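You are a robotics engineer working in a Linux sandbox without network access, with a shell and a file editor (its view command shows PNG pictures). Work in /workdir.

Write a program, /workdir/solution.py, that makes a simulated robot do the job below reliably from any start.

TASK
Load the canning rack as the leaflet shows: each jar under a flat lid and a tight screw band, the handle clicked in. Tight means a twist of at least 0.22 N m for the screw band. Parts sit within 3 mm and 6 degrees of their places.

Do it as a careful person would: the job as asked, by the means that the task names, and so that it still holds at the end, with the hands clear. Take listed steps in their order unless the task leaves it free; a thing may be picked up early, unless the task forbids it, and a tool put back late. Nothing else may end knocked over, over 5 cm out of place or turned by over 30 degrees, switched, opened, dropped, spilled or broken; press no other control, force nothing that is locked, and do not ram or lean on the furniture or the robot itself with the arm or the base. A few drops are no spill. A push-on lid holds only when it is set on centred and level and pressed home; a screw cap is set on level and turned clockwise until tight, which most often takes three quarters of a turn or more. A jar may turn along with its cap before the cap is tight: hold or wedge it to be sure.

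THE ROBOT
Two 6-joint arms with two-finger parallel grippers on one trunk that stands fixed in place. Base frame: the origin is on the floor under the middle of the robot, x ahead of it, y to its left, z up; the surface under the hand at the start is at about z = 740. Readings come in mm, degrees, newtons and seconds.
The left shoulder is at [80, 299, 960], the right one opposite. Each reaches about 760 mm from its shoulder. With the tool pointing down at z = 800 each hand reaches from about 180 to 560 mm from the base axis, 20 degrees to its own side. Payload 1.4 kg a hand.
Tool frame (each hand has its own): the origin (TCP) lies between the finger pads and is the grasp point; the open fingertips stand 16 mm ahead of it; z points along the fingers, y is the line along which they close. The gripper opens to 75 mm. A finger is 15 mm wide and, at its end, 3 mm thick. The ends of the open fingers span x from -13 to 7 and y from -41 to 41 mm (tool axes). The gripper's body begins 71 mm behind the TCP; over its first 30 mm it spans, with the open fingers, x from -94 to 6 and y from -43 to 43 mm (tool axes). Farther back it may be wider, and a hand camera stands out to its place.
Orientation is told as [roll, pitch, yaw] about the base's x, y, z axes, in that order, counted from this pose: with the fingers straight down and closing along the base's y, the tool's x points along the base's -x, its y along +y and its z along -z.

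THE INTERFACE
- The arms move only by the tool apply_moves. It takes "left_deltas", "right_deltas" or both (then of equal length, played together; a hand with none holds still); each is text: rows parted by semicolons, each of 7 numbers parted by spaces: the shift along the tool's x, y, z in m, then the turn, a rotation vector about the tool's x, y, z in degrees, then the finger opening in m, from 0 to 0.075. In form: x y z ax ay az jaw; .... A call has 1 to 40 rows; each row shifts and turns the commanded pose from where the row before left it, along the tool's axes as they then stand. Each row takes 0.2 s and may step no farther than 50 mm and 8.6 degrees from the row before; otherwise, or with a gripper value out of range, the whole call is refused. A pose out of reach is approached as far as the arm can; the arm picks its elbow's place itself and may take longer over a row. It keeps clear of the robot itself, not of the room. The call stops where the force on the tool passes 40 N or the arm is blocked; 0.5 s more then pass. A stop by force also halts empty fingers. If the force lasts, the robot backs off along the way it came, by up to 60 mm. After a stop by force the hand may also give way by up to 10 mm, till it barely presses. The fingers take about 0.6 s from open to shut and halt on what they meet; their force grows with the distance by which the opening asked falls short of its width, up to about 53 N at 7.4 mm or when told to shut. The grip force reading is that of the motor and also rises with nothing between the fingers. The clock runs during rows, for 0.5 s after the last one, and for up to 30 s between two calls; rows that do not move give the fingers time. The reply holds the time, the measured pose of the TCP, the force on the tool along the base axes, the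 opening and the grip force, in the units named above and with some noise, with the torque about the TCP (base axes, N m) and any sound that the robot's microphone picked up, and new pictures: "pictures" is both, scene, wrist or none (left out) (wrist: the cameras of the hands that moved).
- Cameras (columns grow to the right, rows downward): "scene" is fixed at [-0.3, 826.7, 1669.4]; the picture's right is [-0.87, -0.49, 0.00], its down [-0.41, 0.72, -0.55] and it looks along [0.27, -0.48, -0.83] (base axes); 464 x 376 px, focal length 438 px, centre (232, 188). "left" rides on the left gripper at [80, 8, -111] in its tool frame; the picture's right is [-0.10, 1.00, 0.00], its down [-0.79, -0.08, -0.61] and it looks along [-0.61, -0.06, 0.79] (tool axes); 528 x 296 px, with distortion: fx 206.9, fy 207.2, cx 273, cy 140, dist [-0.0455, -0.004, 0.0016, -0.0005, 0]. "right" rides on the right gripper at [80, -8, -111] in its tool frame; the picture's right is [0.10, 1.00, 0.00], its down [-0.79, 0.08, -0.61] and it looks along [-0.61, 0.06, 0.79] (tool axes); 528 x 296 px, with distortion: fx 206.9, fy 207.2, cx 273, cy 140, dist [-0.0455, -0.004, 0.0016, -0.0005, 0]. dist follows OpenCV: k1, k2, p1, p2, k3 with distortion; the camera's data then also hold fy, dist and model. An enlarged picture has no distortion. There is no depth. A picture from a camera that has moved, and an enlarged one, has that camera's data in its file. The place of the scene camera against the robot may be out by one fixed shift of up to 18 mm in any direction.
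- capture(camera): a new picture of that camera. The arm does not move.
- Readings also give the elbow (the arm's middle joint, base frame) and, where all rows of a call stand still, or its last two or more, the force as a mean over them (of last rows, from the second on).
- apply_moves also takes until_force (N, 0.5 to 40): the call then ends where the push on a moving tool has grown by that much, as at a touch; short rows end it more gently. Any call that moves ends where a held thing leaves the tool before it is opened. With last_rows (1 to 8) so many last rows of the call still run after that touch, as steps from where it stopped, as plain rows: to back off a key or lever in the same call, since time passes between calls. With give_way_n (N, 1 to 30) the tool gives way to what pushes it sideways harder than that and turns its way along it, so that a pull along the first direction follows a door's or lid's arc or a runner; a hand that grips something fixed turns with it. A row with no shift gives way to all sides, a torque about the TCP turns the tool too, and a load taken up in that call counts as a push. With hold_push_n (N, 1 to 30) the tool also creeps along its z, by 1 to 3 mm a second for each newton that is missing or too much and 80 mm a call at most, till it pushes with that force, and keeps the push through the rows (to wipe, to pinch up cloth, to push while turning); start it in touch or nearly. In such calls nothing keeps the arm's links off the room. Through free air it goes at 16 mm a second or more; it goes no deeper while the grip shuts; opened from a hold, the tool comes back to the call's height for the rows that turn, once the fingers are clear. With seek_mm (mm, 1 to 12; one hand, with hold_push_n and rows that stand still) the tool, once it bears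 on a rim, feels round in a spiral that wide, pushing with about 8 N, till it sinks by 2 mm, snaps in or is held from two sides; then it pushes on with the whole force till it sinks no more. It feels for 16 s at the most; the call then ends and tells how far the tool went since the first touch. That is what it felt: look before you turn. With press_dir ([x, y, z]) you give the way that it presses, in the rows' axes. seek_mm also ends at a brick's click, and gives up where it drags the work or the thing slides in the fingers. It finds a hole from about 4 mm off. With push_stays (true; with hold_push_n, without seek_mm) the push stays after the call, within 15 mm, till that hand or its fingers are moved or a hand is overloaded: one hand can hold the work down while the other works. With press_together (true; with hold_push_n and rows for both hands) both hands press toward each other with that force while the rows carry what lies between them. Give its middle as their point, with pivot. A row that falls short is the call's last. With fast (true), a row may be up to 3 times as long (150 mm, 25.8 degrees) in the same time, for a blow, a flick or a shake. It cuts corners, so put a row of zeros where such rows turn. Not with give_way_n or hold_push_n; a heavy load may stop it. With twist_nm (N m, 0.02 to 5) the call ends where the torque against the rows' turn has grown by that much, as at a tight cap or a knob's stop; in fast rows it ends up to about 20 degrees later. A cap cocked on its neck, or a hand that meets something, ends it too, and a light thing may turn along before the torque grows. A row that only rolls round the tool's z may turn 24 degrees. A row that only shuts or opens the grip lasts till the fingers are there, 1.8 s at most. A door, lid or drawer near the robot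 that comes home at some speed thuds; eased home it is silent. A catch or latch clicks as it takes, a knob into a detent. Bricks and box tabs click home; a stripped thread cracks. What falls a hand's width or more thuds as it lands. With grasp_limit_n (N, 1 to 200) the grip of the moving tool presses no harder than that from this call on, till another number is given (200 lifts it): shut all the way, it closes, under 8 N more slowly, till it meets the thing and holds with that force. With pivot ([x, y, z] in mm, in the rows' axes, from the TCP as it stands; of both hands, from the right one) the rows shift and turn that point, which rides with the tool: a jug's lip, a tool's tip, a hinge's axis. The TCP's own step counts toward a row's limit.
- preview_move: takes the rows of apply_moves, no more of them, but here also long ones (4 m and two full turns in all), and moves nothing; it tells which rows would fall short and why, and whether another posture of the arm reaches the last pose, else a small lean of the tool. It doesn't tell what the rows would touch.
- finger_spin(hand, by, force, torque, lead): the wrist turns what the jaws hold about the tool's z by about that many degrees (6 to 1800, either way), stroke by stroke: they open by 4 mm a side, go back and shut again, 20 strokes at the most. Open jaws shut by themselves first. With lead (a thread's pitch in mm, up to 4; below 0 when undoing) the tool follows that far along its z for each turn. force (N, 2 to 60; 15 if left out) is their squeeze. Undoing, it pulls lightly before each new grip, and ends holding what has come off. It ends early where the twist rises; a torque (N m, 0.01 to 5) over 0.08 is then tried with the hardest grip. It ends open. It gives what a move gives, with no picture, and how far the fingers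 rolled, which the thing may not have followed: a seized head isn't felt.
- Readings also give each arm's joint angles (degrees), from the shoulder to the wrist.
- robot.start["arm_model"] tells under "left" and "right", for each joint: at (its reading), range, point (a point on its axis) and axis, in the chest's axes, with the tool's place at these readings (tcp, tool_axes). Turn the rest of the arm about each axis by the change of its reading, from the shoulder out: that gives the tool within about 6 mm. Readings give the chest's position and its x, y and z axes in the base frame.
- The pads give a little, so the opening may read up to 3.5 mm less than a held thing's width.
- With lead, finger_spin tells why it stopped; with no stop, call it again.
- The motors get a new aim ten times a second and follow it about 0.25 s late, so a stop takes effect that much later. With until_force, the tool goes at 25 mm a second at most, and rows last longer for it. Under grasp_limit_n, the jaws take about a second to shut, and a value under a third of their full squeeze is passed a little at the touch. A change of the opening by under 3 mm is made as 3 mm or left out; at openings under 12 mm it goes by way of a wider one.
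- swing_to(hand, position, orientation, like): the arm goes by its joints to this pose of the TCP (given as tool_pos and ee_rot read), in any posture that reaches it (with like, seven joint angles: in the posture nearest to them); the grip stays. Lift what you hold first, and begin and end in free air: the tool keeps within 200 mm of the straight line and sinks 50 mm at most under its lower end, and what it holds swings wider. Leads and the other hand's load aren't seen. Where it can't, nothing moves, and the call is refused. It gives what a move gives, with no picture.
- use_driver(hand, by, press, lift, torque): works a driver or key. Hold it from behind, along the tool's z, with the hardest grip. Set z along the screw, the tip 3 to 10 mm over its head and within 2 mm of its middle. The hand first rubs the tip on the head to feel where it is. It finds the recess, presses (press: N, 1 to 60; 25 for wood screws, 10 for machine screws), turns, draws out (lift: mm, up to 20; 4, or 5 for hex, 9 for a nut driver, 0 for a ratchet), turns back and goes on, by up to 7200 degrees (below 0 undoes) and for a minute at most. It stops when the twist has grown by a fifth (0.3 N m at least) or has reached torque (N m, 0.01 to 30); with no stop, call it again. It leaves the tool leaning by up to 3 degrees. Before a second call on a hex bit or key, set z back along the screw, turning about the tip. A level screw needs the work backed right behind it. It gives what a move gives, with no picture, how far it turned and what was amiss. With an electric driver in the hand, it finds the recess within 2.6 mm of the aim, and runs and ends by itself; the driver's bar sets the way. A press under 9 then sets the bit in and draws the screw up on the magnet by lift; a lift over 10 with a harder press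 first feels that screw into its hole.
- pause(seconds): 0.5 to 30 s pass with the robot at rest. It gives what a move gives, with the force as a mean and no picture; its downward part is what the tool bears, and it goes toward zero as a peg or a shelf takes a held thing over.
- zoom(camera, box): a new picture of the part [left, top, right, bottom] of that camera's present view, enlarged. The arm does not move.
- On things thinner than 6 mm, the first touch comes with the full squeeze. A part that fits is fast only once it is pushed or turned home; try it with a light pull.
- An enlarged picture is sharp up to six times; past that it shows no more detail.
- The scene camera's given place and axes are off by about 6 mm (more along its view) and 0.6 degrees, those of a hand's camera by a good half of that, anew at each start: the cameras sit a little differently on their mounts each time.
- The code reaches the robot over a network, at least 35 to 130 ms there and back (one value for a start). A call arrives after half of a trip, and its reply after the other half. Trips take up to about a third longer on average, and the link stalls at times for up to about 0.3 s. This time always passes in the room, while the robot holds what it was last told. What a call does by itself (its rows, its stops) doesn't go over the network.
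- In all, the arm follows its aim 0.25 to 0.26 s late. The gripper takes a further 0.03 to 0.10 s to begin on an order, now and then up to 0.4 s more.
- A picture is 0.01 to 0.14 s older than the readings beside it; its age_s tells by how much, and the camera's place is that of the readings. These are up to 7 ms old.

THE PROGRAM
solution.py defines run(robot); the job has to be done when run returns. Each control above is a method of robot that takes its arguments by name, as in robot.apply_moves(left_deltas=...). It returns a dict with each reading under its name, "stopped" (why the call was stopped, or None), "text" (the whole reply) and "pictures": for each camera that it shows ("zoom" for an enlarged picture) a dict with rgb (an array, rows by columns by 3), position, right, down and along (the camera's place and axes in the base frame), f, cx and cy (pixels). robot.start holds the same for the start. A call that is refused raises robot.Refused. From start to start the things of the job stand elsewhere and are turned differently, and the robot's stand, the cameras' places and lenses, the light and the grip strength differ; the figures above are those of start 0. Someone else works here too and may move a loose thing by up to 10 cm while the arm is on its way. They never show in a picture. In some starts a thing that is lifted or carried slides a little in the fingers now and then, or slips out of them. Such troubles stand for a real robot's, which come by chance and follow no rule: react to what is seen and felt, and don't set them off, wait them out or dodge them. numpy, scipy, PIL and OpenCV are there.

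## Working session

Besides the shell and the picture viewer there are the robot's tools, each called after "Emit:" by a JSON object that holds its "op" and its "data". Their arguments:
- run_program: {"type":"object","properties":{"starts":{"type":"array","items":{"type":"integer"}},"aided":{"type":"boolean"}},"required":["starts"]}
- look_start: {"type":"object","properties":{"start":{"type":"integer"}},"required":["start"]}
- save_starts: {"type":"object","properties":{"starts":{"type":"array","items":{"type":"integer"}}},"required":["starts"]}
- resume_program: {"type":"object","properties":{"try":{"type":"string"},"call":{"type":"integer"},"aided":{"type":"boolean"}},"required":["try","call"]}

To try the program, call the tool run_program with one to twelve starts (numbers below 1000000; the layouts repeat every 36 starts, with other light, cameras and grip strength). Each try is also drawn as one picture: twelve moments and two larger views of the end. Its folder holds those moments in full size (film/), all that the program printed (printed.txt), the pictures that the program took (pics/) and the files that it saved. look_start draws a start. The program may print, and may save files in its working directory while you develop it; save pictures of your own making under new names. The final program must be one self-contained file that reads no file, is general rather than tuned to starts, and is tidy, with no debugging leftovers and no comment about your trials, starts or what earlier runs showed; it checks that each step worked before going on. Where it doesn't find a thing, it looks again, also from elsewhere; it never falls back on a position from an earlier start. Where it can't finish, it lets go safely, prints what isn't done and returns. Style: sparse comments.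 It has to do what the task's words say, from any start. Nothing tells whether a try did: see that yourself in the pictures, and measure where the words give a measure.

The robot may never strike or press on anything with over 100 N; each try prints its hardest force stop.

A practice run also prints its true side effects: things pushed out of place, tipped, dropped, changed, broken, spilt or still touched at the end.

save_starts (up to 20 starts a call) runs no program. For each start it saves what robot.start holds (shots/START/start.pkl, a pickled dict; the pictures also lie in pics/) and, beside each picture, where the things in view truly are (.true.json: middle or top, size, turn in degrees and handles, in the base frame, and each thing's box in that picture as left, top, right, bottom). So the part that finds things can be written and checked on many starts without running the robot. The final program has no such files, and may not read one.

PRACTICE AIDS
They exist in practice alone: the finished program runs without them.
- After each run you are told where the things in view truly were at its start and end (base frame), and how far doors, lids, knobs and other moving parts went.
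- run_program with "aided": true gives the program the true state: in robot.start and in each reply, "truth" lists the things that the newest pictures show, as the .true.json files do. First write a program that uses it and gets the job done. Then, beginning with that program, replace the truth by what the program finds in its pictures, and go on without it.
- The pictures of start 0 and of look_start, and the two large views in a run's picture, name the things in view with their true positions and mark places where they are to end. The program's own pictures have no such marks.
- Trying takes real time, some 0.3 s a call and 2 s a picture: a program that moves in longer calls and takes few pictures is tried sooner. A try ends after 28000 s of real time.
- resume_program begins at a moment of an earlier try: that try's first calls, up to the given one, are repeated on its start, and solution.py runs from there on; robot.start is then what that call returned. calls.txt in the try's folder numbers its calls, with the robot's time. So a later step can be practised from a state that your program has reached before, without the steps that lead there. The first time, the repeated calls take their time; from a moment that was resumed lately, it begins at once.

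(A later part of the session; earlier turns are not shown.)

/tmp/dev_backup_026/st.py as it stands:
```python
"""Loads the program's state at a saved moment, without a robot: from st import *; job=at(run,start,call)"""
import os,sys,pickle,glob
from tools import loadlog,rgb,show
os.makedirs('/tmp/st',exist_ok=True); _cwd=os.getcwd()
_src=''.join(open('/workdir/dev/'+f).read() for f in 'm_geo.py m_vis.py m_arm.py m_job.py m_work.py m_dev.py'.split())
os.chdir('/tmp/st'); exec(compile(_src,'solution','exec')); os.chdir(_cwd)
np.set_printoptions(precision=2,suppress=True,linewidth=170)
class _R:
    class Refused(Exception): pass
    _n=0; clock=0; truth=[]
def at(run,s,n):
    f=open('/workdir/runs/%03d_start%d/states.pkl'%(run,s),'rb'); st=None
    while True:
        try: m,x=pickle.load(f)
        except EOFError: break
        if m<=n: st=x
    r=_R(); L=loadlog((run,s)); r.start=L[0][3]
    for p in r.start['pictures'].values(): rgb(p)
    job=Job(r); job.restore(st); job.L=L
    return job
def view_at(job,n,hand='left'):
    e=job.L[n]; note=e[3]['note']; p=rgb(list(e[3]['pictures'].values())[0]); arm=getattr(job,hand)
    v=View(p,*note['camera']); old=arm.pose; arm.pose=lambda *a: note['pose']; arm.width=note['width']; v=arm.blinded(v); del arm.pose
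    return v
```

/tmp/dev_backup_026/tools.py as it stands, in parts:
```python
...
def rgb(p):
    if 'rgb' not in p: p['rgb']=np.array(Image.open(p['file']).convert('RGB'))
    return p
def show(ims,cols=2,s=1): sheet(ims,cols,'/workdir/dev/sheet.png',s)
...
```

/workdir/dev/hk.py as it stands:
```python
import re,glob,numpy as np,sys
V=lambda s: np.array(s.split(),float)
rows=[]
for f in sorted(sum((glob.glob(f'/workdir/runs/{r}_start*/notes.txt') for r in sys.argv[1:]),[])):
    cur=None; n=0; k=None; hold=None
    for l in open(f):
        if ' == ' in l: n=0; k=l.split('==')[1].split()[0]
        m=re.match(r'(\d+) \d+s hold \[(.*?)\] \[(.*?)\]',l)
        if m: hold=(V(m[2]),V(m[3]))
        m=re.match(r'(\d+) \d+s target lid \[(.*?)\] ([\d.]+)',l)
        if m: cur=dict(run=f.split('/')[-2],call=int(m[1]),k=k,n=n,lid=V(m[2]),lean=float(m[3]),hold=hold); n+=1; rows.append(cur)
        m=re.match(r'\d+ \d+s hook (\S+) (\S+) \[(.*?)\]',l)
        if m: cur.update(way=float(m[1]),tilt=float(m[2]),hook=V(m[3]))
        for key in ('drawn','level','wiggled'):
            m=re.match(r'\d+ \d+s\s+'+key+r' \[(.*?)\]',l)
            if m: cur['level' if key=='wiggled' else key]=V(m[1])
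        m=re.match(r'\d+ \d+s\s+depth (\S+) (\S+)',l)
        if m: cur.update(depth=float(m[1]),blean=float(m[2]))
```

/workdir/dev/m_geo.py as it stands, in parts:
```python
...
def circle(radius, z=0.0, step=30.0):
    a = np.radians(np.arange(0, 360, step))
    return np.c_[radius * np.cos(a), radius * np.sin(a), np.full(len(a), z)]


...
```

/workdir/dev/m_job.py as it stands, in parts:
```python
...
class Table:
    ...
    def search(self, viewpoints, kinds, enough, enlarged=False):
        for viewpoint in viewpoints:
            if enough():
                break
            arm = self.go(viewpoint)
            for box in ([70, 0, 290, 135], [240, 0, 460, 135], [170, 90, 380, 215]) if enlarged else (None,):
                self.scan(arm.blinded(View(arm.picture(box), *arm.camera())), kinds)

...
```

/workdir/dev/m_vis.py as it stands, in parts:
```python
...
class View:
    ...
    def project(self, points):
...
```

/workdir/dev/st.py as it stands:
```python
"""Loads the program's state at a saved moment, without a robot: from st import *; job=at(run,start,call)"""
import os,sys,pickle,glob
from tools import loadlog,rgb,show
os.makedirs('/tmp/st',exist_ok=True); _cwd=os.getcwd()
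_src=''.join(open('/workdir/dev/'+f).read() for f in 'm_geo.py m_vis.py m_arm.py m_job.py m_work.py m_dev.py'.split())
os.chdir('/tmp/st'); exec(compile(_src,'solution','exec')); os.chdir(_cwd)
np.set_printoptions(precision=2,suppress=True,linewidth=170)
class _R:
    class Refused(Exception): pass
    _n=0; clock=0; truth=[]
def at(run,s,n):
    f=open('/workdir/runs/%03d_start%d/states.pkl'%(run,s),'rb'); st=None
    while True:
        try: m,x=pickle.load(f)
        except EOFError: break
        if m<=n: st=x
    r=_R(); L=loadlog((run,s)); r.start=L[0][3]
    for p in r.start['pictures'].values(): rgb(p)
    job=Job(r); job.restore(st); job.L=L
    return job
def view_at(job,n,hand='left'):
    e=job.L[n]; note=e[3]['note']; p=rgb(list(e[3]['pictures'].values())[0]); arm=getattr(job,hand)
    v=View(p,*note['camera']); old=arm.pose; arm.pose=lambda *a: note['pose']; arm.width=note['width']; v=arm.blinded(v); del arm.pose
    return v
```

```bash
cd /workdir/dev; cat hk1.py; python3 hk1.py 038 039 | tail -40; for s in 41 36 44; do echo "--- $s"; grep -v travel ../runs/039_start$s/notes.txt | grep -B12 -A3 TROUBLE | cut -c1-130 | tail -$([ $s = 41 ] && echo 85 || echo 17); done
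```

```text
exec(open('/workdir/dev/hk.py').read())
R=[r for r in rows if 'depth' in r and 'hook' in r]
F=[r for r in R if r['n']==0]
print(len(F),'first tries; ok',np.mean([r['depth']>2 for r in F]))
ok=[r for r in R if r['depth']>3 and 'level' in r]
x=np.array([r['lid'][2] for r in ok]); y=np.array([r['level'][2] for r in ok]); d=np.array([r['depth'] for r in ok])
print('lid z',x.mean(),x.std(),'level',y.mean(),y.std(),np.polyfit(x,y,1),'depth',d.mean(),d.std(),np.polyfit(x,d,1))
for lo,hi in((-9,-2),(-2,-1),(-1,0),(0,1),(1,9)):
    S=[r for r in F if lo<=r['lid'][2]<hi]; print('lidz',lo,hi,len(S),np.round(np.mean([r['depth']>2 for r in S]),2))
for lo,hi in((-19,7),(7,17),(17,27),(27,37),(37,59)):
    S=[r for r in F if lo<=r['tilt']<hi]; print('tilt',lo,hi,len(S),np.round(np.mean([r['depth']>2 for r in S]),2),'lidz',np.round(np.mean([r['lid'][2] for r in S]),2),'hook z',np.round(np.mean([r['hook'][2] for r in S]),2))
for lo,hi in((-9,-1),(-1,0),(0,.7),(.7,1.4),(1.4,2),(2,9)):
    S=[r for r in F if lo<=r['hook'][0]<hi]; print('hook x',lo,hi,len(S),np.round(np.mean([r['depth']>2 for r in S]),2))
for r in F:
    if r['depth']<=2: print(r['run'],r['call'],'tilt',r['tilt'],r['way'],'lid',r['lid'],r['lean'],'hook',r['hook'])
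135 first tries; ok 0.9333333333333333
lid z -0.0963779527559055 0.3899841896479092 level -5.770078740157481 0.609157797410855 [-0.4711727 -5.8154894] depth 6.015511811023621 0.6266392156204502 [0.31616476 6.04598312]
lidz -9 -2 0 nan
lidz -2 -1 2 1.0
lidz -1 0 67 0.94
lidz 0 1 66 0.92
lidz 1 9 0 nan
tilt -19 7 7 1.0 lidz 0.03 hook z -2.81
tilt 7 17 56 0.98 lidz -0.09 hook z -2.39
tilt 17 27 25 0.96 lidz -0.1 hook z -2.41
tilt 27 37 13 1.0 lidz -0.2 hook z -2.9
tilt 37 59 33 0.82 lidz -0.1 hook z -1.45
hook x -9 -1 55 1.0
hook x -1 0 57 1.0
hook x 0 0.7 13 0.92
hook x 0.7 1.4 4 0.5
hook x 1.4 2 1 0.0
hook x 2 9 5 0.0
038_start105 636 tilt 45.74 0.0 lid [-1.9  1.5  0.2] 0.45 hook [ 2.4 -2.8  3.9]
038_start105 854 tilt 45.65 0.0 lid [-0.9 -1.5  0.1] 0.74 hook [ 3.4 -0.8  4.2]
038_start37 357 tilt 64.67 0.0 lid [-0.3  2.1  0.1] 0.61 hook [1.  0.4 3.5]
038_start64 579 tilt 9.8 0.0 lid [ 2.2  1.4 -0. ] 0.83 hook [ 0.6  0.3 -2. ]
039_start36 713 tilt 39.24 0.0 lid [-0.17 -1.24 -0.08] 0.89 hook [3.  0.4 2.1]
039_start41 343 tilt 40.55 0.0 lid [-0.62  0.13 -0.7 ] 0.38 hook [ 1.4 -0.6  3.3]
039_start49 365 tilt 25.11 0.0 lid [-2.1 -0.5  0.2] 1.92 hook [1.2 0.6 2.8]
039_start56 703 tilt 45.92 0.0 lid [-0.4 -2.4 -0.3] 0.41 hook [ 5.  -1.1  3.9]
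039_start73 373 tilt 43.76 0.0 lid [-3.3  2.1 -0.8] 0.28 hook [2.3 0.4 4.4]
--- 41
120 150s hold [-4.3 -0.0 -13.1] [-4.7 -0.2 -12.8] 0.94 [-0.05 -0.13 0.01]
121 150s track 13 [0.26 -0.24 0.16] 746.23
124 154s over ring [0.0 -0.2 8.6]
125 156s in ring [-0.5 -1.1 -10.7]
126 158s down [0.76 -0.09 0.33]
   identify jar [466.5 113.4 818.8] [1.06 -0.49 -1.41] share 1.00/0.5 lean [0.00 0.00 0.00]
129 161s == 1 (1 0 0 0 1 1)
   identify jar [250.0 625.1 825.0] [-0.4 -2.3 1.0] share 1.00/0.5 lean [0.00 0.00 0.00]
132 167s pick left jar [250.0 625.1 825.0] (0.00 59.82 10)
135 171s at [-0.96 0.22 0.37] 103.09
136 173s width 55.00
137 !! apply_moves stopped in row 4 (left hand): the held thing left the tool; the commanded pose is now the measured one ['stoppe
138 175s TROUBLE the left arm stopped: stopped in row 4 (left hand): the held thing left the tool; the commanded pose is now the m
145 183s scan ((jar [287.6 421.8 824.0] 0.95) (jar [277.5 517.3 824.0] 0.91) (jar [254.0 628.2 824.0] 0.77))
148 185s scan ((jar [287.6 421.8 824.0] 0.95) (jar [277.5 517.3 824.0] 0.91) (jar [254.0 628.2 824.0] 0.77) (handle [514.5 424.2 9
151 188s scan ((jar [287.6 421.8 824.0] 0.95) (jar [277.5 517.3 824.0] 0.91) (jar [254.0 628.2 824.0] 0.77) (handle [514.5 424.2 9
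--
   identify lid [520.5 162.4 823.8] [-16.6 3.7 0.5] share 0.83/0.68 lean [-0.27 -1.27 0.00]
382 479s lid off [-16.6 3.7 0.5] 1.29 None None
386 484s pinch 85.86 10 [-0.60 -0.21 0.94]
387 485s   width 47.40
   identify lid [520.6 162.4 823.5] [-16.5 3.6 0.3] share 0.81/0.68 lean [-0.2 -1.7 0.0]
390 489s lid off [-16.5 3.6 0.3] 1.73 None None
394 493s pinch 85.73 10 [0.43 0.21 0.97]
395 495s   width 47.40
   identify lid [520.6 163.0 823.7] [-16.5 4.3 0.4] share 0.85/0.68 lean [-0.13 -1.22 0.00]
398 498s lid off [-16.5 4.3 0.4] 1.22 None None
402 502s pinch 87.97 10 [0.79 -0.35 0.97]
403 504s   width 47.40
405 507s TROUBLE the lid stays askew on its jar
407 510s == 5 (3 3 3 3 3 2)
   identify lid [520.4 162.4 824.1] [-16.7 3.7 0.9] share 0.89/0.68 lean [-0.19 -0.67 0.00]
410 512s lid off [-16.7 3.7 0.9] 0.69 None None
414 516s pinch 85.70 10 [0.1 0.6 1.6]
415 517s   width 47.40
   identify lid [520.7 162.6 823.6] [-16.4 3.9 0.3] share 0.84/0.68 lean [-0.48 -1.34 0.00]
418 521s lid off [-16.4 3.9 0.3] 1.42 None None
422 525s pinch 86.75 10 [0.47 0.60 0.75]
423 527s   width 47.40
   identify lid [521.0 163.7 823.4] [-16.1 4.9 0.1] share 0.86/0.68 lean [-0.68 -1.33 0.00]
426 530s lid off [-16.1 4.9 0.1] 1.50 None None
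429 533s pinch -89.45 10 [-0.6 -0.2 1.9]
430 !! apply_moves stopped in row 1 (left hand): the held thing left the tool; the commanded pose is now the measured one ['stoppe
431 536s TROUBLE the left arm stopped: stopped in row 1 (left hand): the held thing left the tool; the commanded pose is now the m
433 539s == 5 (3 3 3 3 3 2)
   identify lid [521.4 162.8 823.5] [-15.7 4.1 0.2] share 0.94/0.68 lean [-0.17 -0.87 -0.04]
434 539s lid off [-15.7 4.1 0.2] 0.89 None None
439 547s pinch -1.98 10 [-1.10 -0.63 -0.35]
440 548s   width 47.60
   identify lid [532.7 160.5 825.1] [-4.4 1.7 1.8] share 0.96/0.5 lean [2.8 8.3 0.0]
443 551s lid off [-4.4 1.7 1.8] 8.75 None None
447 555s pinch 2.07 10 [-0.52 -0.35 0.23]
448 557s   width 47.80
   identify lid [535.4 163.6 824.2] [-1.7 4.8 0.9] share 0.99/0.5 lean [4.3 1.5 0.0]
451 560s lid off [-1.7 4.8 0.9] 4.58 None None
455 566s pinch -5.24 15 [-0.40 -0.01 0.31]
456 !! apply_moves stopped in row 1 (left hand): the held thing left the tool; the commanded pose is now the measured one ['stoppe
457 568s TROUBLE the left arm stopped: stopped in row 1 (left hand): the held thing left the tool; the commanded pose is now the m
459 570s == 5 (3 3 3 3 3 2)
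   identify lid [537.3 161.0 821.2] [0.2 2.3 -2.1] share 1.00/0.5 lean [-0.20 -0.30 0.00]
460 570s lid off [0.2 2.3 -2.1] 0.36 None None
--
1010 1418s land [0.0 2.2 0.0] [0.4 2.5 1.7] 1.75
1019 1429s land [-2.2 -2.2 0.0] [-1.8 -2.0 1.8] 1.84
1028 1440s land [-2.2 2.2 0.0] [-2.1 1.1 1.7] 1.88
1035 1449s land [2.2 -2.2 0.0] [1.9 -2.6 1.8] 1.88
1042 1458s land [2.2 2.2 0.0] [2.4 3.3 1.6] 1.77
1051 1469s land [6.6 0.0 0.0] [6.9 2.5 1.8] 2.01
1058 1478s land [-4.4 -2.2 0.0] [-4.4 -2.8 1.9] 1.86
1067 1489s land [-4.4 2.2 0.0] [-4.3 0.9 1.8] 1.99
1076 1500s land [4.4 -2.2 0.0] [3.7 -2.3 1.6] 2.02
1084 1510s land [4.4 2.2 0.0] [5.0 1.9 1.9] 2.07
1093 1522s land [-8.8 0.0 0.0] [-9.0 0.3 1.6] 2.00
1102 1534s land [-6.6 -2.2 0.0] [-6.4 -2.6 1.7] 2.07
1102 1534s TROUBLE the handle does not go into its socket
1104 1536s == 5 (5 5 5 5 5 5)
1107 1538s track 4 [-0.57 0.46 -0.04] 746.62
1108 1538s socket [-0.96 0.08 0.00]
--- 36
--
733 1032s   drawn [-0.4 -2.9 2.6]
734 1032s hold [-3.3 0.3 8.0] [-2.8 0.2 7.3] 0.98 [-6.3 2.5 -0.0]
734 1032s   depth -2.58 6.79 
737 1034s hold [-3.3 0.2 8.0] [-2.8 0.3 7.5] 1.02 [-1.6 -2.5 0.0]
   identify lid [327.5 324.0 824.1] [-2.8 -5.8 1.0] share 1.00/0.5079781449772198 lean [-4.2 2.2 0.0]
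737 1034s target lid [-2.5 -5.2 0.5] 4.71 None
737 1034s == 2 (5 5 2 5 5 5)
741 1042s put down band [311.6 32.8 764.0] [1.6 -1.4 1.2]
   identify lid [327.3 324.7 824.1] [-3.0 -5.1 1.1] share 0.97/0.5 lean [-3.7 2.0 0.0]
747 1049s lid off [-3.0 -5.1 1.1] 4.20 None None
751 1054s pinch 4.40 10 [1.05 0.07 0.76]
752 !! apply_moves stopped in row 1 (left hand): the held thing left the tool; the commanded pose is now the measured one ['stoppe
753 1056s TROUBLE the left arm stopped: stopped in row 1 (left hand): the held thing left the tool; the commanded pose is now the 
755 1059s == 2 (5 5 2 5 5 5)
   identify lid [328.2 328.2 824.5] [-2.1 -1.6 1.4] share 0.98/0.5 lean [0.92 1.22 0.00]
756 1059s lid off [-2.1 -1.6 1.4] 1.53 None None
--- 44
109 135s scan ((jar [353.3 487.6 824.0] 0.65) (jar [447.3 533.9 824.0] 0.79) (jar [354.0 585.5 824.0] 0.77) (jar [368.7 702.9 824.
112 138s scan ((jar [353.3 487.6 824.0] 0.65) (jar [354.0 585.5 824.0] 0.77) (jar [549.0 604.6 824.0] 0.78) (handle [630.4 513.9 9
--
791 1185s track 3 [-0.23 -1.04 0.25] 746.63
792 1185s socket False
795 1187s track 3 [-0.59 0.04 0.03] 746.47
796 1187s socket [-0.13 0.17 0.00]
799 1190s rod 41.42 [-4.7 1.2 -0.0] 0.97 False
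805 1198s land [0.00 0.00 0.00] [-3.9 -0.6 -3.0] -20.19
806 1199s down [-9.9 1.1 -21.0] False
807 1201s push 7 [-7.4 0.6 -20.8] False
808 1202s push 11 [-6.7 1.1 -21.3] False
809 1204s push 14 [-7.3 0.6 -21.5] False
810 1205s push 17 [-6.9 1.4 -22.2] False
811 !! apply_moves stopped in row 4 (left hand): the arm was blocked; the commanded pose is now the measured one ['heard: snap', '
812 1208s TROUBLE the left arm stopped: stopped in row 4 (left hand): the arm was blocked; the commanded pose is now the measured 
816 1214s end (5 5 5 5 5 5) True
numpy/_core/fromnumeric.py:3860: RuntimeWarning: Mean of empty slice.
  return _methods._mean(a, axis=axis, dtype=dtype,
numpy/_core/_methods.py:144: RuntimeWarning: invalid value encountered in scalar divide
  ret = ret.dtype.type(ret / rcount)
```

```bash
cd /workdir/dev; cat hk.py; for a in 038_start105:636 038_start105:854 039_start36:713 039_start41:343 039_start49:365 039_start56:703; do d=${a%:*}; c=${a#*:}; echo "--- $a"; grep -v travel ../runs/$d/notes.txt | grep -A22 "^$c .*hold" | grep -v drawn | cut -c1-110 | awk '/==/{exit} {print}' | head -16; done
```

```text
import re,glob,numpy as np,sys
V=lambda s: np.array(s.split(),float)
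rows=[]
for f in sorted(sum((glob.glob(f'/workdir/runs/{r}_start*/notes.txt') for r in sys.argv[1:]),[])):
    cur=None; n=0; k=None; hold=None
    for l in open(f):
        if ' == ' in l: n=0; k=l.split('==')[1].split()[0]
        m=re.match(r'(\d+) \d+s hold \[(.*?)\] \[(.*?)\]',l)
        if m: hold=(V(m[2]),V(m[3]))
        m=re.match(r'(\d+) \d+s target lid \[(.*?)\] ([\d.]+)',l)
        if m: cur=dict(run=f.split('/')[-2],call=int(m[1]),k=k,n=n,lid=V(m[2]),lean=float(m[3]),hold=hold); n+=1; rows.append(cur)
        m=re.match(r'\d+ \d+s hook (\S+) (\S+) \[(.*?)\]',l)
        if m: cur.update(way=float(m[1]),tilt=float(m[2]),hook=V(m[3]))
        for key in ('drawn','level','wiggled'):
            m=re.match(r'\d+ \d+s\s+'+key+r' \[(.*?)\]',l)
            if m: cur['level' if key=='wiggled' else key]=V(m[1])
        m=re.match(r'\d+ \d+s\s+depth (\S+) (\S+)',l)
        if m: cur.update(depth=float(m[1]),blean=float(m[2]))
--- 038_start105:636
636 914s hold [-3.2 0.0 8.7] [-3.8 -0.3 9.9] 0.91 [-0.56 -0.26 0.00]
   identify lid [386.8 354.0 823.2] [-2.1 1.2 0.5] share 0.98/0.5 lean [-0.41 0.19 0.00]
636 914s target lid [-1.9 1.5 0.2] 0.45 None
642 922s hook 0.00 45.74 [2.4 -2.8 3.9] 129.92
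646 926s hold [-3.0 -0.2 8.8] [-3.4 -0.3 9.2] 1.01 [-6.5 3.8 0.0]
646 926s   depth -3.72 7.55 
649 929s hold [-3.1 -0.2 8.7] [-3.7 -0.2 9.9] 0.91 [-0.56 -0.39 -0.00]
   identify lid [380.1 348.1 825.0] [-8.9 -4.6 2.3] share 0.94/0.5721686162467309 lean [-4.6 5.8 0.0]
649 929s target lid [-7.3 -3.4 1.1] 7.37 None
--- 038_start105:854
854 1216s hold [-0.8 -0.0 8.5] [-3.1 -0.2 10.4] 0.99 [-0.02 -0.35 0.00]
   identify lid [348.9 275.6 822.8] [-1.0 -1.6 0.1] share 0.97/0.5 lean [-0.73 -0.15 0.00]
854 1216s target lid [-0.9 -1.5 0.1] 0.74 None
857 1220s hook 0.00 45.65 [3.4 -0.8 4.2] 131.86
861 1224s hold [-1.5 -0.1 8.1] [-2.8 -0.2 9.7] 0.98 [-7.0 4.0 0.0]
861 1224s   depth -3.37 8.06 
864 1226s hold [-1.6 -0.1 8.0] [-3.3 -0.2 10.7] 0.96 [-0.62 -0.48 0.00]
   identify lid [345.7 271.0 824.1] [-4.3 -6.3 1.4] share 0.98/0.5284029673875908 lean [-4.3 1.9 0.0]
864 1226s target lid [-3.6 -5.3 0.7] 4.66 None
--- 039_start36:713
713 1009s hold [-3.5 0.0 7.8] [-2.9 0.3 7.5] 0.99 [-1.7 -2.6 0.0]
   identify lid [330.2 328.7 822.9] [-0.12 -1.14 -0.16] share 0.89/0.5 lean [-0.53 -0.71 0.00]
713 1009s target lid [-0.17 -1.24 -0.08] 0.89 None
717 1014s hook 0.00 39.24 [3.0 0.4 2.1] 132.56
721 1020s   level [-0.73 -0.77 -1.14]
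722 1021s   wiggled [0.10 -0.79 -0.97]
723 1021s hold [-3.2 0.2 8.1] [-2.8 0.3 7.3] 0.96 [0.93 0.34 0.00]
723 1021s   depth 0.89 0.99 
726 1023s hold [-3.3 0.2 8.0] [-3.0 0.3 7.6] 1.01 [-1.3 -3.3 0.0]
   identify lid [329.7 328.1 822.9] [-0.7 -1.7 -0.1] share 0.84/0.5 lean [0.36 -0.62 0.00]
726 1023s target lid [-0.7 -1.7 -0.0] 0.72 None
730 1028s hook 0.00 39.62 [4.5 -1.0 3.1] 133.17
734 1032s hold [-3.3 0.3 8.0] [-2.8 0.2 7.3] 0.98 [-6.3 2.5 -0.0]
734 1032s   depth -2.58 6.79 
737 1034s hold [-3.3 0.2 8.0] [-2.8 0.3 7.5] 1.02 [-1.6 -2.5 0.0]
   identify lid [327.5 324.0 824.1] [-2.8 -5.8 1.0] share 1.00/0.5079781449772198 lean [-4.2 2.2 0.0]
--- 039_start41:343
343 433s hold [-3.5 -0.0 8.3] [6.4 -1.6 -4.2] 0.68 [2.1 -0.6 -0.0]
   identify lid [537.5 158.5 821.9] [0.42 -0.25 -1.41] share 0.96/0.5 lean [-0.29 -0.25 0.00]
343 433s target lid [-0.62 0.13 -0.70] 0.38 None
348 440s hook 0.00 40.55 [1.4 -0.6 3.3] 89.58
352 444s hold [-2.6 -2.8 8.7] [-3.7 -0.2 8.7] 0.89 [0.3 10.1 0.2]
352 444s   depth -2.88 10.14 
355 446s hold [-3.4 -0.1 8.3] [-7.6 0.4 15.2] 0.72 [1.06 -0.41 0.07]
   identify lid [520.1 163.0 824.1] [-17.0 4.3 0.8] share 0.96/0.68 lean [-0.20 -0.25 0.00]
355 446s target lid [-16.5 4.1 0.4] 0.32 None
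--- 039_start49:365
365 482s hold [-0.3 -0.0 7.8] [0.4 -0.0 6.9] 1.00 [0.20 0.14 0.00]
   identify lid [363.3 109.7 823.1] [-2.2 -0.4 0.4] share 0.98/0.5 lean [0.6 1.8 0.0]
365 482s target lid [-2.1 -0.5 0.2] 1.92 None
369 487s hook 0.00 25.11 [1.2 0.6 2.8] 107.76
373 493s   level [0.58 0.66 0.63]
374 495s   wiggled [0.81 0.33 0.69]
375 495s hold [0.1 -0.0 7.4] [0.2 0.0 6.9] 1.00 [-0.21 -0.62 -0.00]
375 495s   depth -0.92 0.65 
378 497s hold [0.1 0.0 7.1] [0.4 -0.0 6.9] 1.01 [-0.34 -0.15 -0.00]
   identify lid [360.5 111.9 823.9] [-5.0 1.8 1.2] share 0.99/0.5 lean [3.3 4.2 0.0]
378 497s target lid [-4.6 1.5 0.6] 5.33 None
--- 039_start56:703
703 1038s hold [-3.3 -0.0 8.5] [-4.4 0.1 10.1] 0.97 [-0.79 -0.01 0.00]
   identify lid [337.4 287.6 822.6] [-0.1 -2.0 -0.5] share 0.97/0.5 lean [-0.38 -0.16 0.00]
703 1038s target lid [-0.4 -2.4 -0.3] 0.41 None
707 1044s hook 0.00 45.92 [5.0 -1.1 3.9] 135.42
711 1048s hold [-3.3 0.2 8.5] [-3.7 0.1 9.1] 0.91 [-4.4 2.2 0.0]
711 1048s   depth -2.03 4.97 
714 1050s hold [-3.3 0.1 8.6] [-3.9 0.2 9.5] 1.04 [-0.86 -0.49 0.00]
   identify lid [334.4 285.2 824.5] [-3.0 -4.4 1.4] share 0.97/0.5 lean [-3.8 2.3 0.0]
714 1050s target lid [-2.4 -3.5 0.7] 4.46 None
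```

```bash
cd /workdir/dev; cat > ov.py <<'EOF'
from st import *
import re
cases=[(39,73,373,380),(39,41,343,352),(39,56,703,711),(39,36,726,734),(38,105,636,646),(38,105,854,861)]
ims=[]
for run,s,n0,n1 in cases:
    job=at(run,s,n0); txt=open('/workdir/runs/%03d_start%d/notes.txt'%(run,s)).read()
    m=re.search(r'identify lid \[([^\]]*)\][^\n]*\n%d \d+s target lid'%n0,txt); lid=np.array(m[1].split(),float)
    v=view_at(job,n1); im=v.rgb.copy() if v.rgb.dtype==np.uint8 else (v.rgb).clip(0,255).astype(np.uint8)
    im=np.ascontiguousarray(im)
    for z,c in ((0,(0,255,0)),(-5,(0,160,255))):
        for px in v.project(lid+circle(24.5,z,6)): cv2.circle(im,tuple(int(x) for x in px),1,c,-1)
    cv2.putText(im,f'{s}:{n1}',(4,16),0,.55,(0,255,255),2); ims.append(im)
show(ims,3,1.0)
EOF
python3 ov.py
```

```text
(no output)
```

View /workdir/dev/sheet.png

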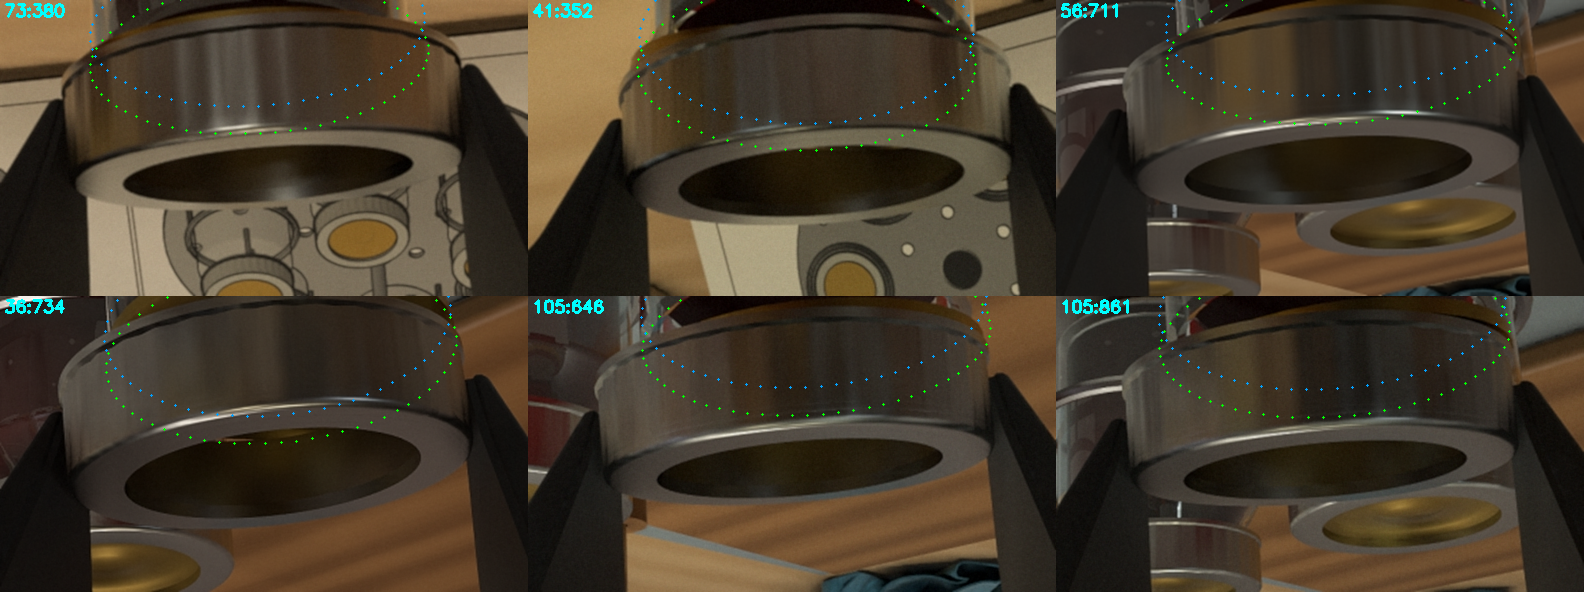

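```bash
cd /workdir/dev; for d in ../runs/0[0-3][0-9]_start*; do r=${d#../runs/}; echo "${r%%_*} $(grep -h -m1 'for shift in (\[0, 0\], \[\|for shift in (\[' $d/solution.py | head -0)$(grep -A3 'def load_band' $d/solution.py | grep -m1 'for shift' | cut -c20-90) $(grep -m1 'p, leaning = pose' $d/solution.py | cut -c20-70)"; done 2>/dev/null | uniq | tail -22; grep -n -A14 "^SHAPES\|^OUTLINE\|^PROFILE" m_vis.py | head -30
cat > hk2.py <<'EOF'
exec(open('/workdir/dev/hk.py').read())
R=[r for r in rows if 'depth' in r and 'hook' in r and r['n']==0]
for lo,hi in((-19,17),(17,30),(30,37),(37,42),(42,50)):
    S=[r for r in R if lo<=r['tilt']<hi and r['depth']>3 and 'level' in r and r['way']==0]
    A=[r for r in R if lo<=r['tilt']<hi and r['way']==0]
    f=lambda k:(np.round(np.mean([r[k] for r in S],0),1),np.round(np.std([r[k] for r in S],0),1))
    print(lo,hi,len(S),len(A),'hook',*f('hook'),'level',*f('level'),'lid',*f('lid'))
print('reverse',[(r['tilt'],r['depth']) for r in R if r['way']!=0])
EOF
python3 hk2.py 034 035 036 037 038 039
```

```text
015  
016  
017  
018  
019  
020  
021  
022  
023  
024 n ([0, 0], [0, 0], [-3, 0], [3, 0], [0, 2], [0, -2]): = pose(way, 0.5, -10, HOOK_LEAN)
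026 n ([0, 0], [0, 0], [0, 2], [0, -2], [2.5, 0], [-3, 0]): = pose(way, 0.5, -10, lean)
027 n ([0, 0], [0, 0], [0, 2], [0, -2], [2.5, 0], [-3, 0]): = pose(way, 0.5, -10, lean)
028 n ([0, 0], [0, 0], [0, 2], [0, -2], [2.5, 0], [-3, 0]): = pose(way, 0.5, -10, lean)
029 n ([0, 0], [0, 0], [0, 2], [0, -2], [2.5, 0], [-3, 0]): = pose(way, 0.5, -10, lean)
030 n ([0, 0], [0, 0], [0, 2], [0, -2], [2.5, 0], [-3, 0]): = pose(way, 0.5, -10, lean)
031 n ([0, 0], [0, 0], [0, 2], [0, -2], [2.5, 0], [-3, 0]): = pose(way, 0.5, -10, lean)
032 n ([0, 0], [0, 0], [0, 2], [0, -2], [2.5, 0], [-3, 0]): = pose(way, 0.5, -10, lean)
034 n ([0, 0], [0, 0], [0, 2], [0, -2], [2.5, 0], [-3, 0]): = pose(way, 0.5, -10, lean)
035 n ([0, 0], [0, 0], [0, 2], [0, -2], [2.5, 0], [-3, 0]): = pose(way, 0.5, -10, lean)
037  
038 n ([0, 0], [-1.5, 0], [-1, 2], [-1, -2], [2.5, 0], [-4, 0]): = pose(way, 0, -10, lean)
039 n ([0, 0], [-1.5, 0], [-1, 2], [-1, -2], [2.5, 0], [-4, 0]): = pose(way, 0, -10, lean)
168:OUTLINE = {
169-    "jar": [(20.55, -7.4, -1, 0.2), (20.65, 0.0, 0.6, 1)],
170-    "lid": [(24.2, -0.1, -1, 0.15), (24.2, -2.1, 0.15, 1)],
171-    "band": [(19.85, 0.0, -1, 1), (26.8, -0.3, -1, 0.1)],
172-}
173-RINGS = {"jar": (-6.0, [20.5]), "lid": (-1.0, [24.5]), "band": (0.0, [20.0, 27.0])}
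174-TONE_WEIGHTS = {"jar": (0.5, 1.0, 0.3), "lid": (0.6, 1.0, 1.0), "band": (1.0, 1.0, 1.0)}
175-KNOB = [(10.7, 0.0), (12.5, -0.7), (13.2, -2.5), (13.2, -32.0), (12.5, -33.8), (10.7, -34.5)]
176-KNOB_TOP = 911.0
177-JELLY_TONE = (0.0, 0.6, -0.8)
178-JELLY = [(19.4, 30.0), (24.0, 19.0), (24.0, -27.0), (21.0, -31.0)]
179-
180-
181-def ring_kernel(radius):
182-    i, j = np.mgrid[-31:32, -31:32].astype(np.float32)
-19 17 103 111 hook [-0.8  0.1 -2.3] [0.9 0.7 1.1] level [-6.2  0.1 -5.7] [1.7 0.7 0.6] lid [ 0.3  0.  -0.1] [1.2 1.  0.5]
17 30 69 72 hook [-0.7  0.1 -2.8] [0.6 0.7 0.7] level [-5.2  0.2 -5.7] [1.5 0.7 0.5] lid [ 0.  -0.  -0.2] [1.6 1.2 0.7]
30 37 18 19 hook [-0.4 -0.2 -2.8] [0.5 0.8 0.4] level [-6.   0.4 -5.5] [1.2 0.6 0.5] lid [ 0.  -0.4 -0.3] [1.  1.3 0.6]
37 42 32 34 hook [-0.6  0.1 -2.8] [0.7 0.7 0.6] level [-5.1 -0.1 -5.7] [1.8 0.9 0.6] lid [ 0.3  0.  -0.2] [1.4 1.4 0.7]
42 50 30 37 hook [-0.4  0.2 -2.6] [0.9 0.9 1. ] level [-4.9  0.4 -6. ] [1.3 0.9 0.5] lid [ 0.4 -0.1 -0.2] [1.5 1.5 0.7]
reverse []
```

```bash
cd /workdir/dev; cat > hk3.py <<'EOF'
exec(open('/workdir/dev/hk.py').read())
R=[r for r in rows if 'depth' in r and 'hook' in r]
print(len(R))
for i,r in enumerate(rows):
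    if 'depth' in r and 'hook' in r and r['hook'][2]>0:
        nx=rows[i+1] if i+1<len(rows) and rows[i+1]['n']==r['n']+1 else None
        print(r['run'],r['call'],r['n'],'t%.0f'%r['tilt'],'hook',r['hook'],'drawn',r.get('drawn'),'depth %.1f'%r['depth'],'' if nx is None else 'moved %.1f lean %.1f'%(np.hypot(*(nx['lid']-r['lid'])[:2]),nx['lean']))
EOF
python3 hk3.py 028 029 030 031 032 034 035 036 037 038 039
```

```text
389
031_start20 726 0 t46 hook [ 3.5 -0.3  3.1] drawn [-0.2 -2.3  0.1] depth 0.4 moved 0.8 lean 0.5
031_start20 736 1 t48 hook [ 4.3 -0.8  3.8] drawn [ 0.6 -2.9  0.4] depth 0.2 moved 0.9 lean 0.6
031_start20 752 2 t48 hook [1.3 1.8 0.9] drawn [-0.71 -1.21 -0.55] depth -0.2 moved 1.8 lean 0.6
031_start20 763 3 t45 hook [ 1.9 -3.6  3.7] drawn [ 0.7 -2.5  1.9] depth -0.2 moved 2.3 lean 0.5
031_start21 405 0 t34 hook [0.43 0.03 0.46] drawn [-3.   0.4 -1.8] depth 4.6 
031_start21 530 0 t11 hook [ 1.13 -0.23  0.58] drawn [-5.3 -0.3 -1.4] depth 4.4 
031_start22 483 0 t11 hook [ 0.5 -0.3  0.7] drawn [-3.5  0.1  1.3] depth -1.6 moved 3.2 lean 1.5
031_start22 503 2 t13 hook [0.3 0.3 1.6] drawn [-0.1 -1.5  1.3] depth -1.4 moved 0.8 lean 1.0
031_start22 626 3 t14 hook [ 0.22 -1.23  0.41] drawn [-0.89  1.31  0.91] depth -0.4 moved 0.3 lean 1.7
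031_start22 730 0 t6 hook [-0.69  0.4   1.21] drawn [-1.1 -0.6  1.6] depth -2.0 moved 2.4 lean 4.0
031_start23 358 0 t46 hook [ 2.9 -0.9  3.2] drawn [-1.2 -1.8  0. ] depth 0.9 moved 4.7 lean 5.1
031_start23 510 0 t43 hook [0.32 0.73 1.44] drawn [1.1 0.9 1.7] depth -0.6 moved 0.8 lean 0.3
031_start23 521 1 t47 hook [3.2 2.7 2.9] drawn [2.  3.5 2.9] depth -3.3 moved 1.7 lean 0.4
031_start24 407 1 t14 hook [-0.22  0.75  0.57] drawn [-2.4  0.  -3.2] depth 5.7 
031_start28 714 0 t10 hook [0.69 1.13 0.76] drawn [-2.4  0.   0.3] depth 6.1 
031_start31 330 0 t44 hook [ 2.3 -2.7  4.4] drawn [ 2.1 -3.2  3.4] depth -3.6 moved 5.6 lean 5.4
034_start34 423 0 t46 hook [0.4  0.45 0.43] drawn [-0.5  -0.92  0.38] depth -1.9 moved 0.5 lean 0.3
034_start34 433 1 t47 hook [0.8 1.5 0.7] drawn [-1.01  0.7   0.82] depth 4.7 
034_start39 592 0 t10 hook [ 0.11 -0.39  1.02] drawn [-6.7  2.1  0.4] depth 5.1 
034_start52 732 0 t15 hook [ 1.6 -0.7  1.4] drawn [-3.5  0.5  2.3] depth 1.4 moved 5.3 lean 1.6
034_start65 529 0 t10 hook [1.  0.5 2.5] drawn [-7.4 -1.3 -3.3] depth 4.1 
035_start101 422 0 t26 hook [0.68 0.89 0.1 ] drawn [-0.3  -0.18  0.93] depth -0.4 moved 5.2 lean 3.2
035_start101 432 1 t33 hook [2.5 1.3 4. ] drawn [1.9 0.6 2.3] depth -0.3 moved 3.8 lean 5.7
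035_start101 474 0 t20 hook [0.21 0.37 1.09] drawn [-1.6  0.4  1.1] depth -0.8 moved 0.7 lean 1.4
035_start101 487 1 t23 hook [ 1.2 -0.1  1.8] drawn [-0.1  0.6  2. ] depth -1.3 moved 3.4 lean 1.2
035_start101 563 0 t10 hook [1.7 0.3 3.1] drawn [-2.  -0.9  2.7] depth -0.6 moved 2.6 lean 0.9
035_start101 571 1 t10 hook [2.3 0.  2.7] drawn [ 1.  -0.6  2.7] depth -0.8 moved 0.8 lean 0.3
035_start101 580 2 t11 hook [2.4 2.3 4.3] drawn [ 1.  -0.3  4.3] depth -2.5 moved 1.2 lean 1.2
035_start101 588 3 t11 hook [ 2.4 -1.3  3.7] drawn [0.1 0.7 3.6] depth -1.8 moved 1.1 lean 0.6
035_start101 596 4 t11 hook [4.5 0.1 2.9] drawn [ 1.2 -0.8  3.1] depth -2.1 moved 0.9 lean 0.1
035_start101 604 5 t11 hook [-1.8  0.7  2.2] drawn [-0.6   0.82  1.2 ] depth 3.7 
035_start101 671 0 t1 hook [ 0.33 -0.45  0.63] drawn [-3.8 -0.7  0.4] depth 0.1 moved 3.6 lean 2.8
035_start101 682 1 t3 hook [ 0.54 -0.3   0.47] drawn [0.21 0.41 0.47] depth -0.3 moved 0.4 lean 3.0
035_start101 692 2 t4 hook [1.42 1.42 0.83] drawn [ 1.29 -0.17  0.88] depth -0.6 moved 1.1 lean 2.5
035_start101 703 3 t5 hook [ 2.2 -2.3  2.4] drawn [1.5 0.8 2.2] depth -0.8 moved 0.5 lean 2.6
035_start101 714 4 t4 hook [3.9 1.  0.9] drawn [ 1.06 -0.11  1.11] depth -0.7 moved 0.7 lean 2.5
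035_start101 791 0 t1 hook [ 0.9 -0.4  2.7] drawn [-1.3 -0.6  2.6] depth -3.2 moved 4.4 lean 0.6
035_start101 803 1 t1 hook [ 0.94 -0.14  0.8 ] drawn [ 0.95 -0.18  1.  ] depth -0.2 moved 0.4 lean 1.9
035_start101 814 2 t1 hook [1.  1.6 1.4] drawn [ 1.  -0.5  1.7] depth -0.5 moved 1.7 lean 2.5
035_start101 825 3 t3 hook [ 2.1 -1.5  4. ] drawn [2.1 0.2 3.8] depth -5.7 moved 0.5 lean 1.5
035_start101 836 4 t3 hook [ 2.4 -0.5  0.7] drawn [-0.83 -0.02  0.59] depth -0.3 moved 1.2 lean 2.2
035_start101 847 5 t4 hook [-0.5  1.1  2.4] drawn [ 2.9 -0.2  2.5] depth -0.1 
035_start101 857 0 t4 hook [1.4 0.  2.1] drawn [ 1.6 -0.2  2.5] depth 0.1 moved 0.6 lean 1.9
035_start101 867 1 t4 hook [ 1.6 -0.1  2.1] drawn [ 1.8 -0.1  2.4] depth -0.1 moved 0.1 lean 2.0
035_start101 876 2 t4 hook [2.5 2.2 3.1] drawn [ 3.1 -0.3  2.9] depth -0.5 moved 1.0 lean 2.3
035_start101 884 3 t4 hook [-0.5 -1.6  2.1] drawn [-0.4 -0.2  2.5] depth -0.1 moved 1.3 lean 2.2
035_start101 893 4 t4 hook [ 4.5 -0.4  2.6] drawn [ 2.4 -0.4  2.6] depth -0.2 moved 0.3 lean 2.0
035_start101 902 5 t4 hook [-2.8 -0.9  0.3] drawn [ 0.27 -0.3  -0.83] depth 5.3 
035_start102 473 0 t44 hook [0.4 1.2 2.3] drawn [-2.9 -1.   2.1] depth -2.8 moved 8.8 lean 6.2
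035_start40 356 0 t64 hook [ 1.  -0.9  4. ] drawn [-3.8 -1.4  3.6] depth -3.6 moved 0.8 lean 0.3
035_start40 364 1 t64 hook [ 1.5 -0.3  3.5] drawn [-1.2 -1.   3.6] depth -3.6 moved 1.1 lean 0.8
035_start42 522 0 t33 hook [1.9 0.8 2.3] drawn [ 3.  -0.4  2.1] depth -3.0 moved 4.0 lean 3.8
035_start42 530 1 t30 hook [ 1.4  -0.65  1.48] drawn [1.6 0.9 1.4] depth 3.2 moved 2.2 lean 6.7
038_start105 636 0 t46 hook [ 2.4 -2.8  3.9] drawn [-0.9 -3.7  3.7] depth -3.7 moved 7.3 lean 7.4
038_start105 854 0 t46 hook [ 3.4 -0.8  4.2] drawn [-0.1 -2.7  3.3] depth -3.4 moved 4.7 lean 4.7
038_start37 357 0 t65 hook [1.  0.4 3.5] drawn [-4.2  0.7  1.5] depth -5.6 moved 3.4 lean 0.6
038_start37 374 1 t65 hook [-0.8 -1.8  0.3] drawn [-7.9  0.6 -1.8] depth 4.3 
038_start57 323 0 t46 hook [-0.1 -1.1  1.6] drawn [-3.   0.3 -1.6] depth 5.5 
039_start36 713 0 t39 hook [3.  0.4 2.1] drawn [-0.2 -0.2  1.8] depth 0.9 moved 0.7 lean 0.7
039_start36 726 1 t40 hook [ 4.5 -1.   3.1] drawn [-0.4 -2.9  2.6] depth -2.6 moved 3.9 lean 4.7
039_start41 343 0 t41 hook [ 1.4 -0.6  3.3] drawn [-2.6 -0.9  2.1] depth -2.9 moved 16.4 lean 0.3
039_start49 365 0 t25 hook [1.2 0.6 2.8] drawn [-0.7 -0.9  1.8] depth -0.9 moved 3.2 lean 5.3
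039_start49 469 0 t10 hook [1.39 0.57 0.84] drawn [-4.5  1.9 -2.9] depth 5.8 
039_start56 703 0 t46 hook [ 5.  -1.1  3.9] drawn [-1.2 -3.1  2.2] depth -2.0 moved 2.3 lean 4.5
039_start73 373 0 t44 hook [2.3 0.4 4.4] drawn [-4.1  0.2  3. ] depth -3.1 moved 17.9 lean 0.4
```

```bash
cd /workdir; grep -v travel runs/039_start41/notes.txt | sed -n '/== 5 (5 5 5 5 5 5)/,$p' | cut -c1-130 | grep -v "^10[1-9]. .*land" | head -50; echo; for d in runs/03[89]_start*; do echo -n "$(basename $d) $(grep -c ' land ' $d/notes.txt) t$(grep -m1 ' rod ' $d/notes.txt | cut -d' ' -f4);  "; done
```

```text
930 1322s == 5 (5 5 5 5 5 5)
933 1326s locate handle [512.8 424.0 912.4] 0.81
933 1326s pick left handle [513.4 424.1 911.7] (5.00 15.29 15)
936 1330s at [-0.5 -0.7 2.2] 67.53
937 1331s width 26.00
941 1336s track 5 [-0.48 -0.16 -0.32] 747.03
942 1336s socket False
945 1338s track 6 [0.55 -0.26 0.18] 746.95
946 1338s socket [-0.56 -0.11 0.00]
949 1340s rod 15.26 [-3.2 -2.1 -0.0] 0.75 True
958 1352s land [0.00 0.00 0.00] [1.1 -0.1 1.7] 1.67
967 1363s land [0.00 0.00 0.00] [0.5 -1.0 1.6] 1.98
975 1373s land [-2.2 0.0 0.0] [-1.8 1.0 1.8] 1.86
980 1380s land [2.2 0.0 0.0] [2.0 -1.2 1.7] 1.57
985 1386s land [-4.4 0.0 0.0] [-4.5 -0.6 1.8] 1.86
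990 1392s land [4.4 0.0 0.0] [4.5 -0.4 1.7] 1.80
999 1404s land [-6.6 0.0 0.0] [-6.4 0.6 1.7] 1.98
1005 1412s land [0.0 -2.2 0.0] [0.7 -2.6 1.8] 1.87
1102 1534s land [-6.6 -2.2 0.0] [-6.4 -2.6 1.7] 2.07
1102 1534s TROUBLE the handle does not go into its socket
1104 1536s == 5 (5 5 5 5 5 5)
1107 1538s track 4 [-0.57 0.46 -0.04] 746.62
1108 1538s socket [-0.96 0.08 0.00]
1111 1540s rod 16.39 [1.42 -0.03 -0.00] 0.79 True
1120 1552s land [0.00 0.00 0.00] [1.1 0.6 1.9] 2.15
1129 1564s land [0.00 0.00 0.00] [-1.2 -1.3 1.7] 1.85
1137 1574s land [-2.2 0.0 0.0] [-1.8 -1.2 2.0] 2.15
1143 1581s land [2.2 0.0 0.0] [3.1 -1.1 2.0] 2.14
1149 1589s land [-4.4 0.0 0.0] [-3.5 -1.0 2.2] 2.10
1156 1598s land [4.4 0.0 0.0] [4.3 -0.1 0.3] -13.35
1157 1600s down [2.7 -1.1 -20.8] False
1158 1601s push 7 [3.5 -1.5 -20.5] False
1159 1602s push 11 [4.1 -2.2 -20.5] False
1160 1604s push 14 [4.6 -1.2 -20.4] False
1161 !! apply_moves None ['heard: snap']
1161 1605s push 17 [3.5 -1.0 -20.9] True
1166 1612s end (5 5 5 5 5 5) True

038_start105 1 t38.34;  038_start106 1 t25.17;  038_start107 1 t40.82;  038_start137 6 t9.90;  038_start37 0 t;  038_start43 1 t38.16;  038_start45 1 t30.23;  038_start46 1 t10.28;  038_start50 0 t;  038_start57 1 t38.10;  038_start64 1 t14.91;  038_start67 1 t34.42;  039_start36 1 t20.10;  039_start41 26 t15.26;  039_start44 1 t41.42;  039_start47 1 t19.98;  039_start49 1 t15.01;  039_start51 1 t15.09;  039_start55 2 t25.28;  039_start56 1 t30.10;  039_start58 2 t15.08;  039_start59 1 t10.17;  039_start73 0 t;  039_start86 1 t10.20;  
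```

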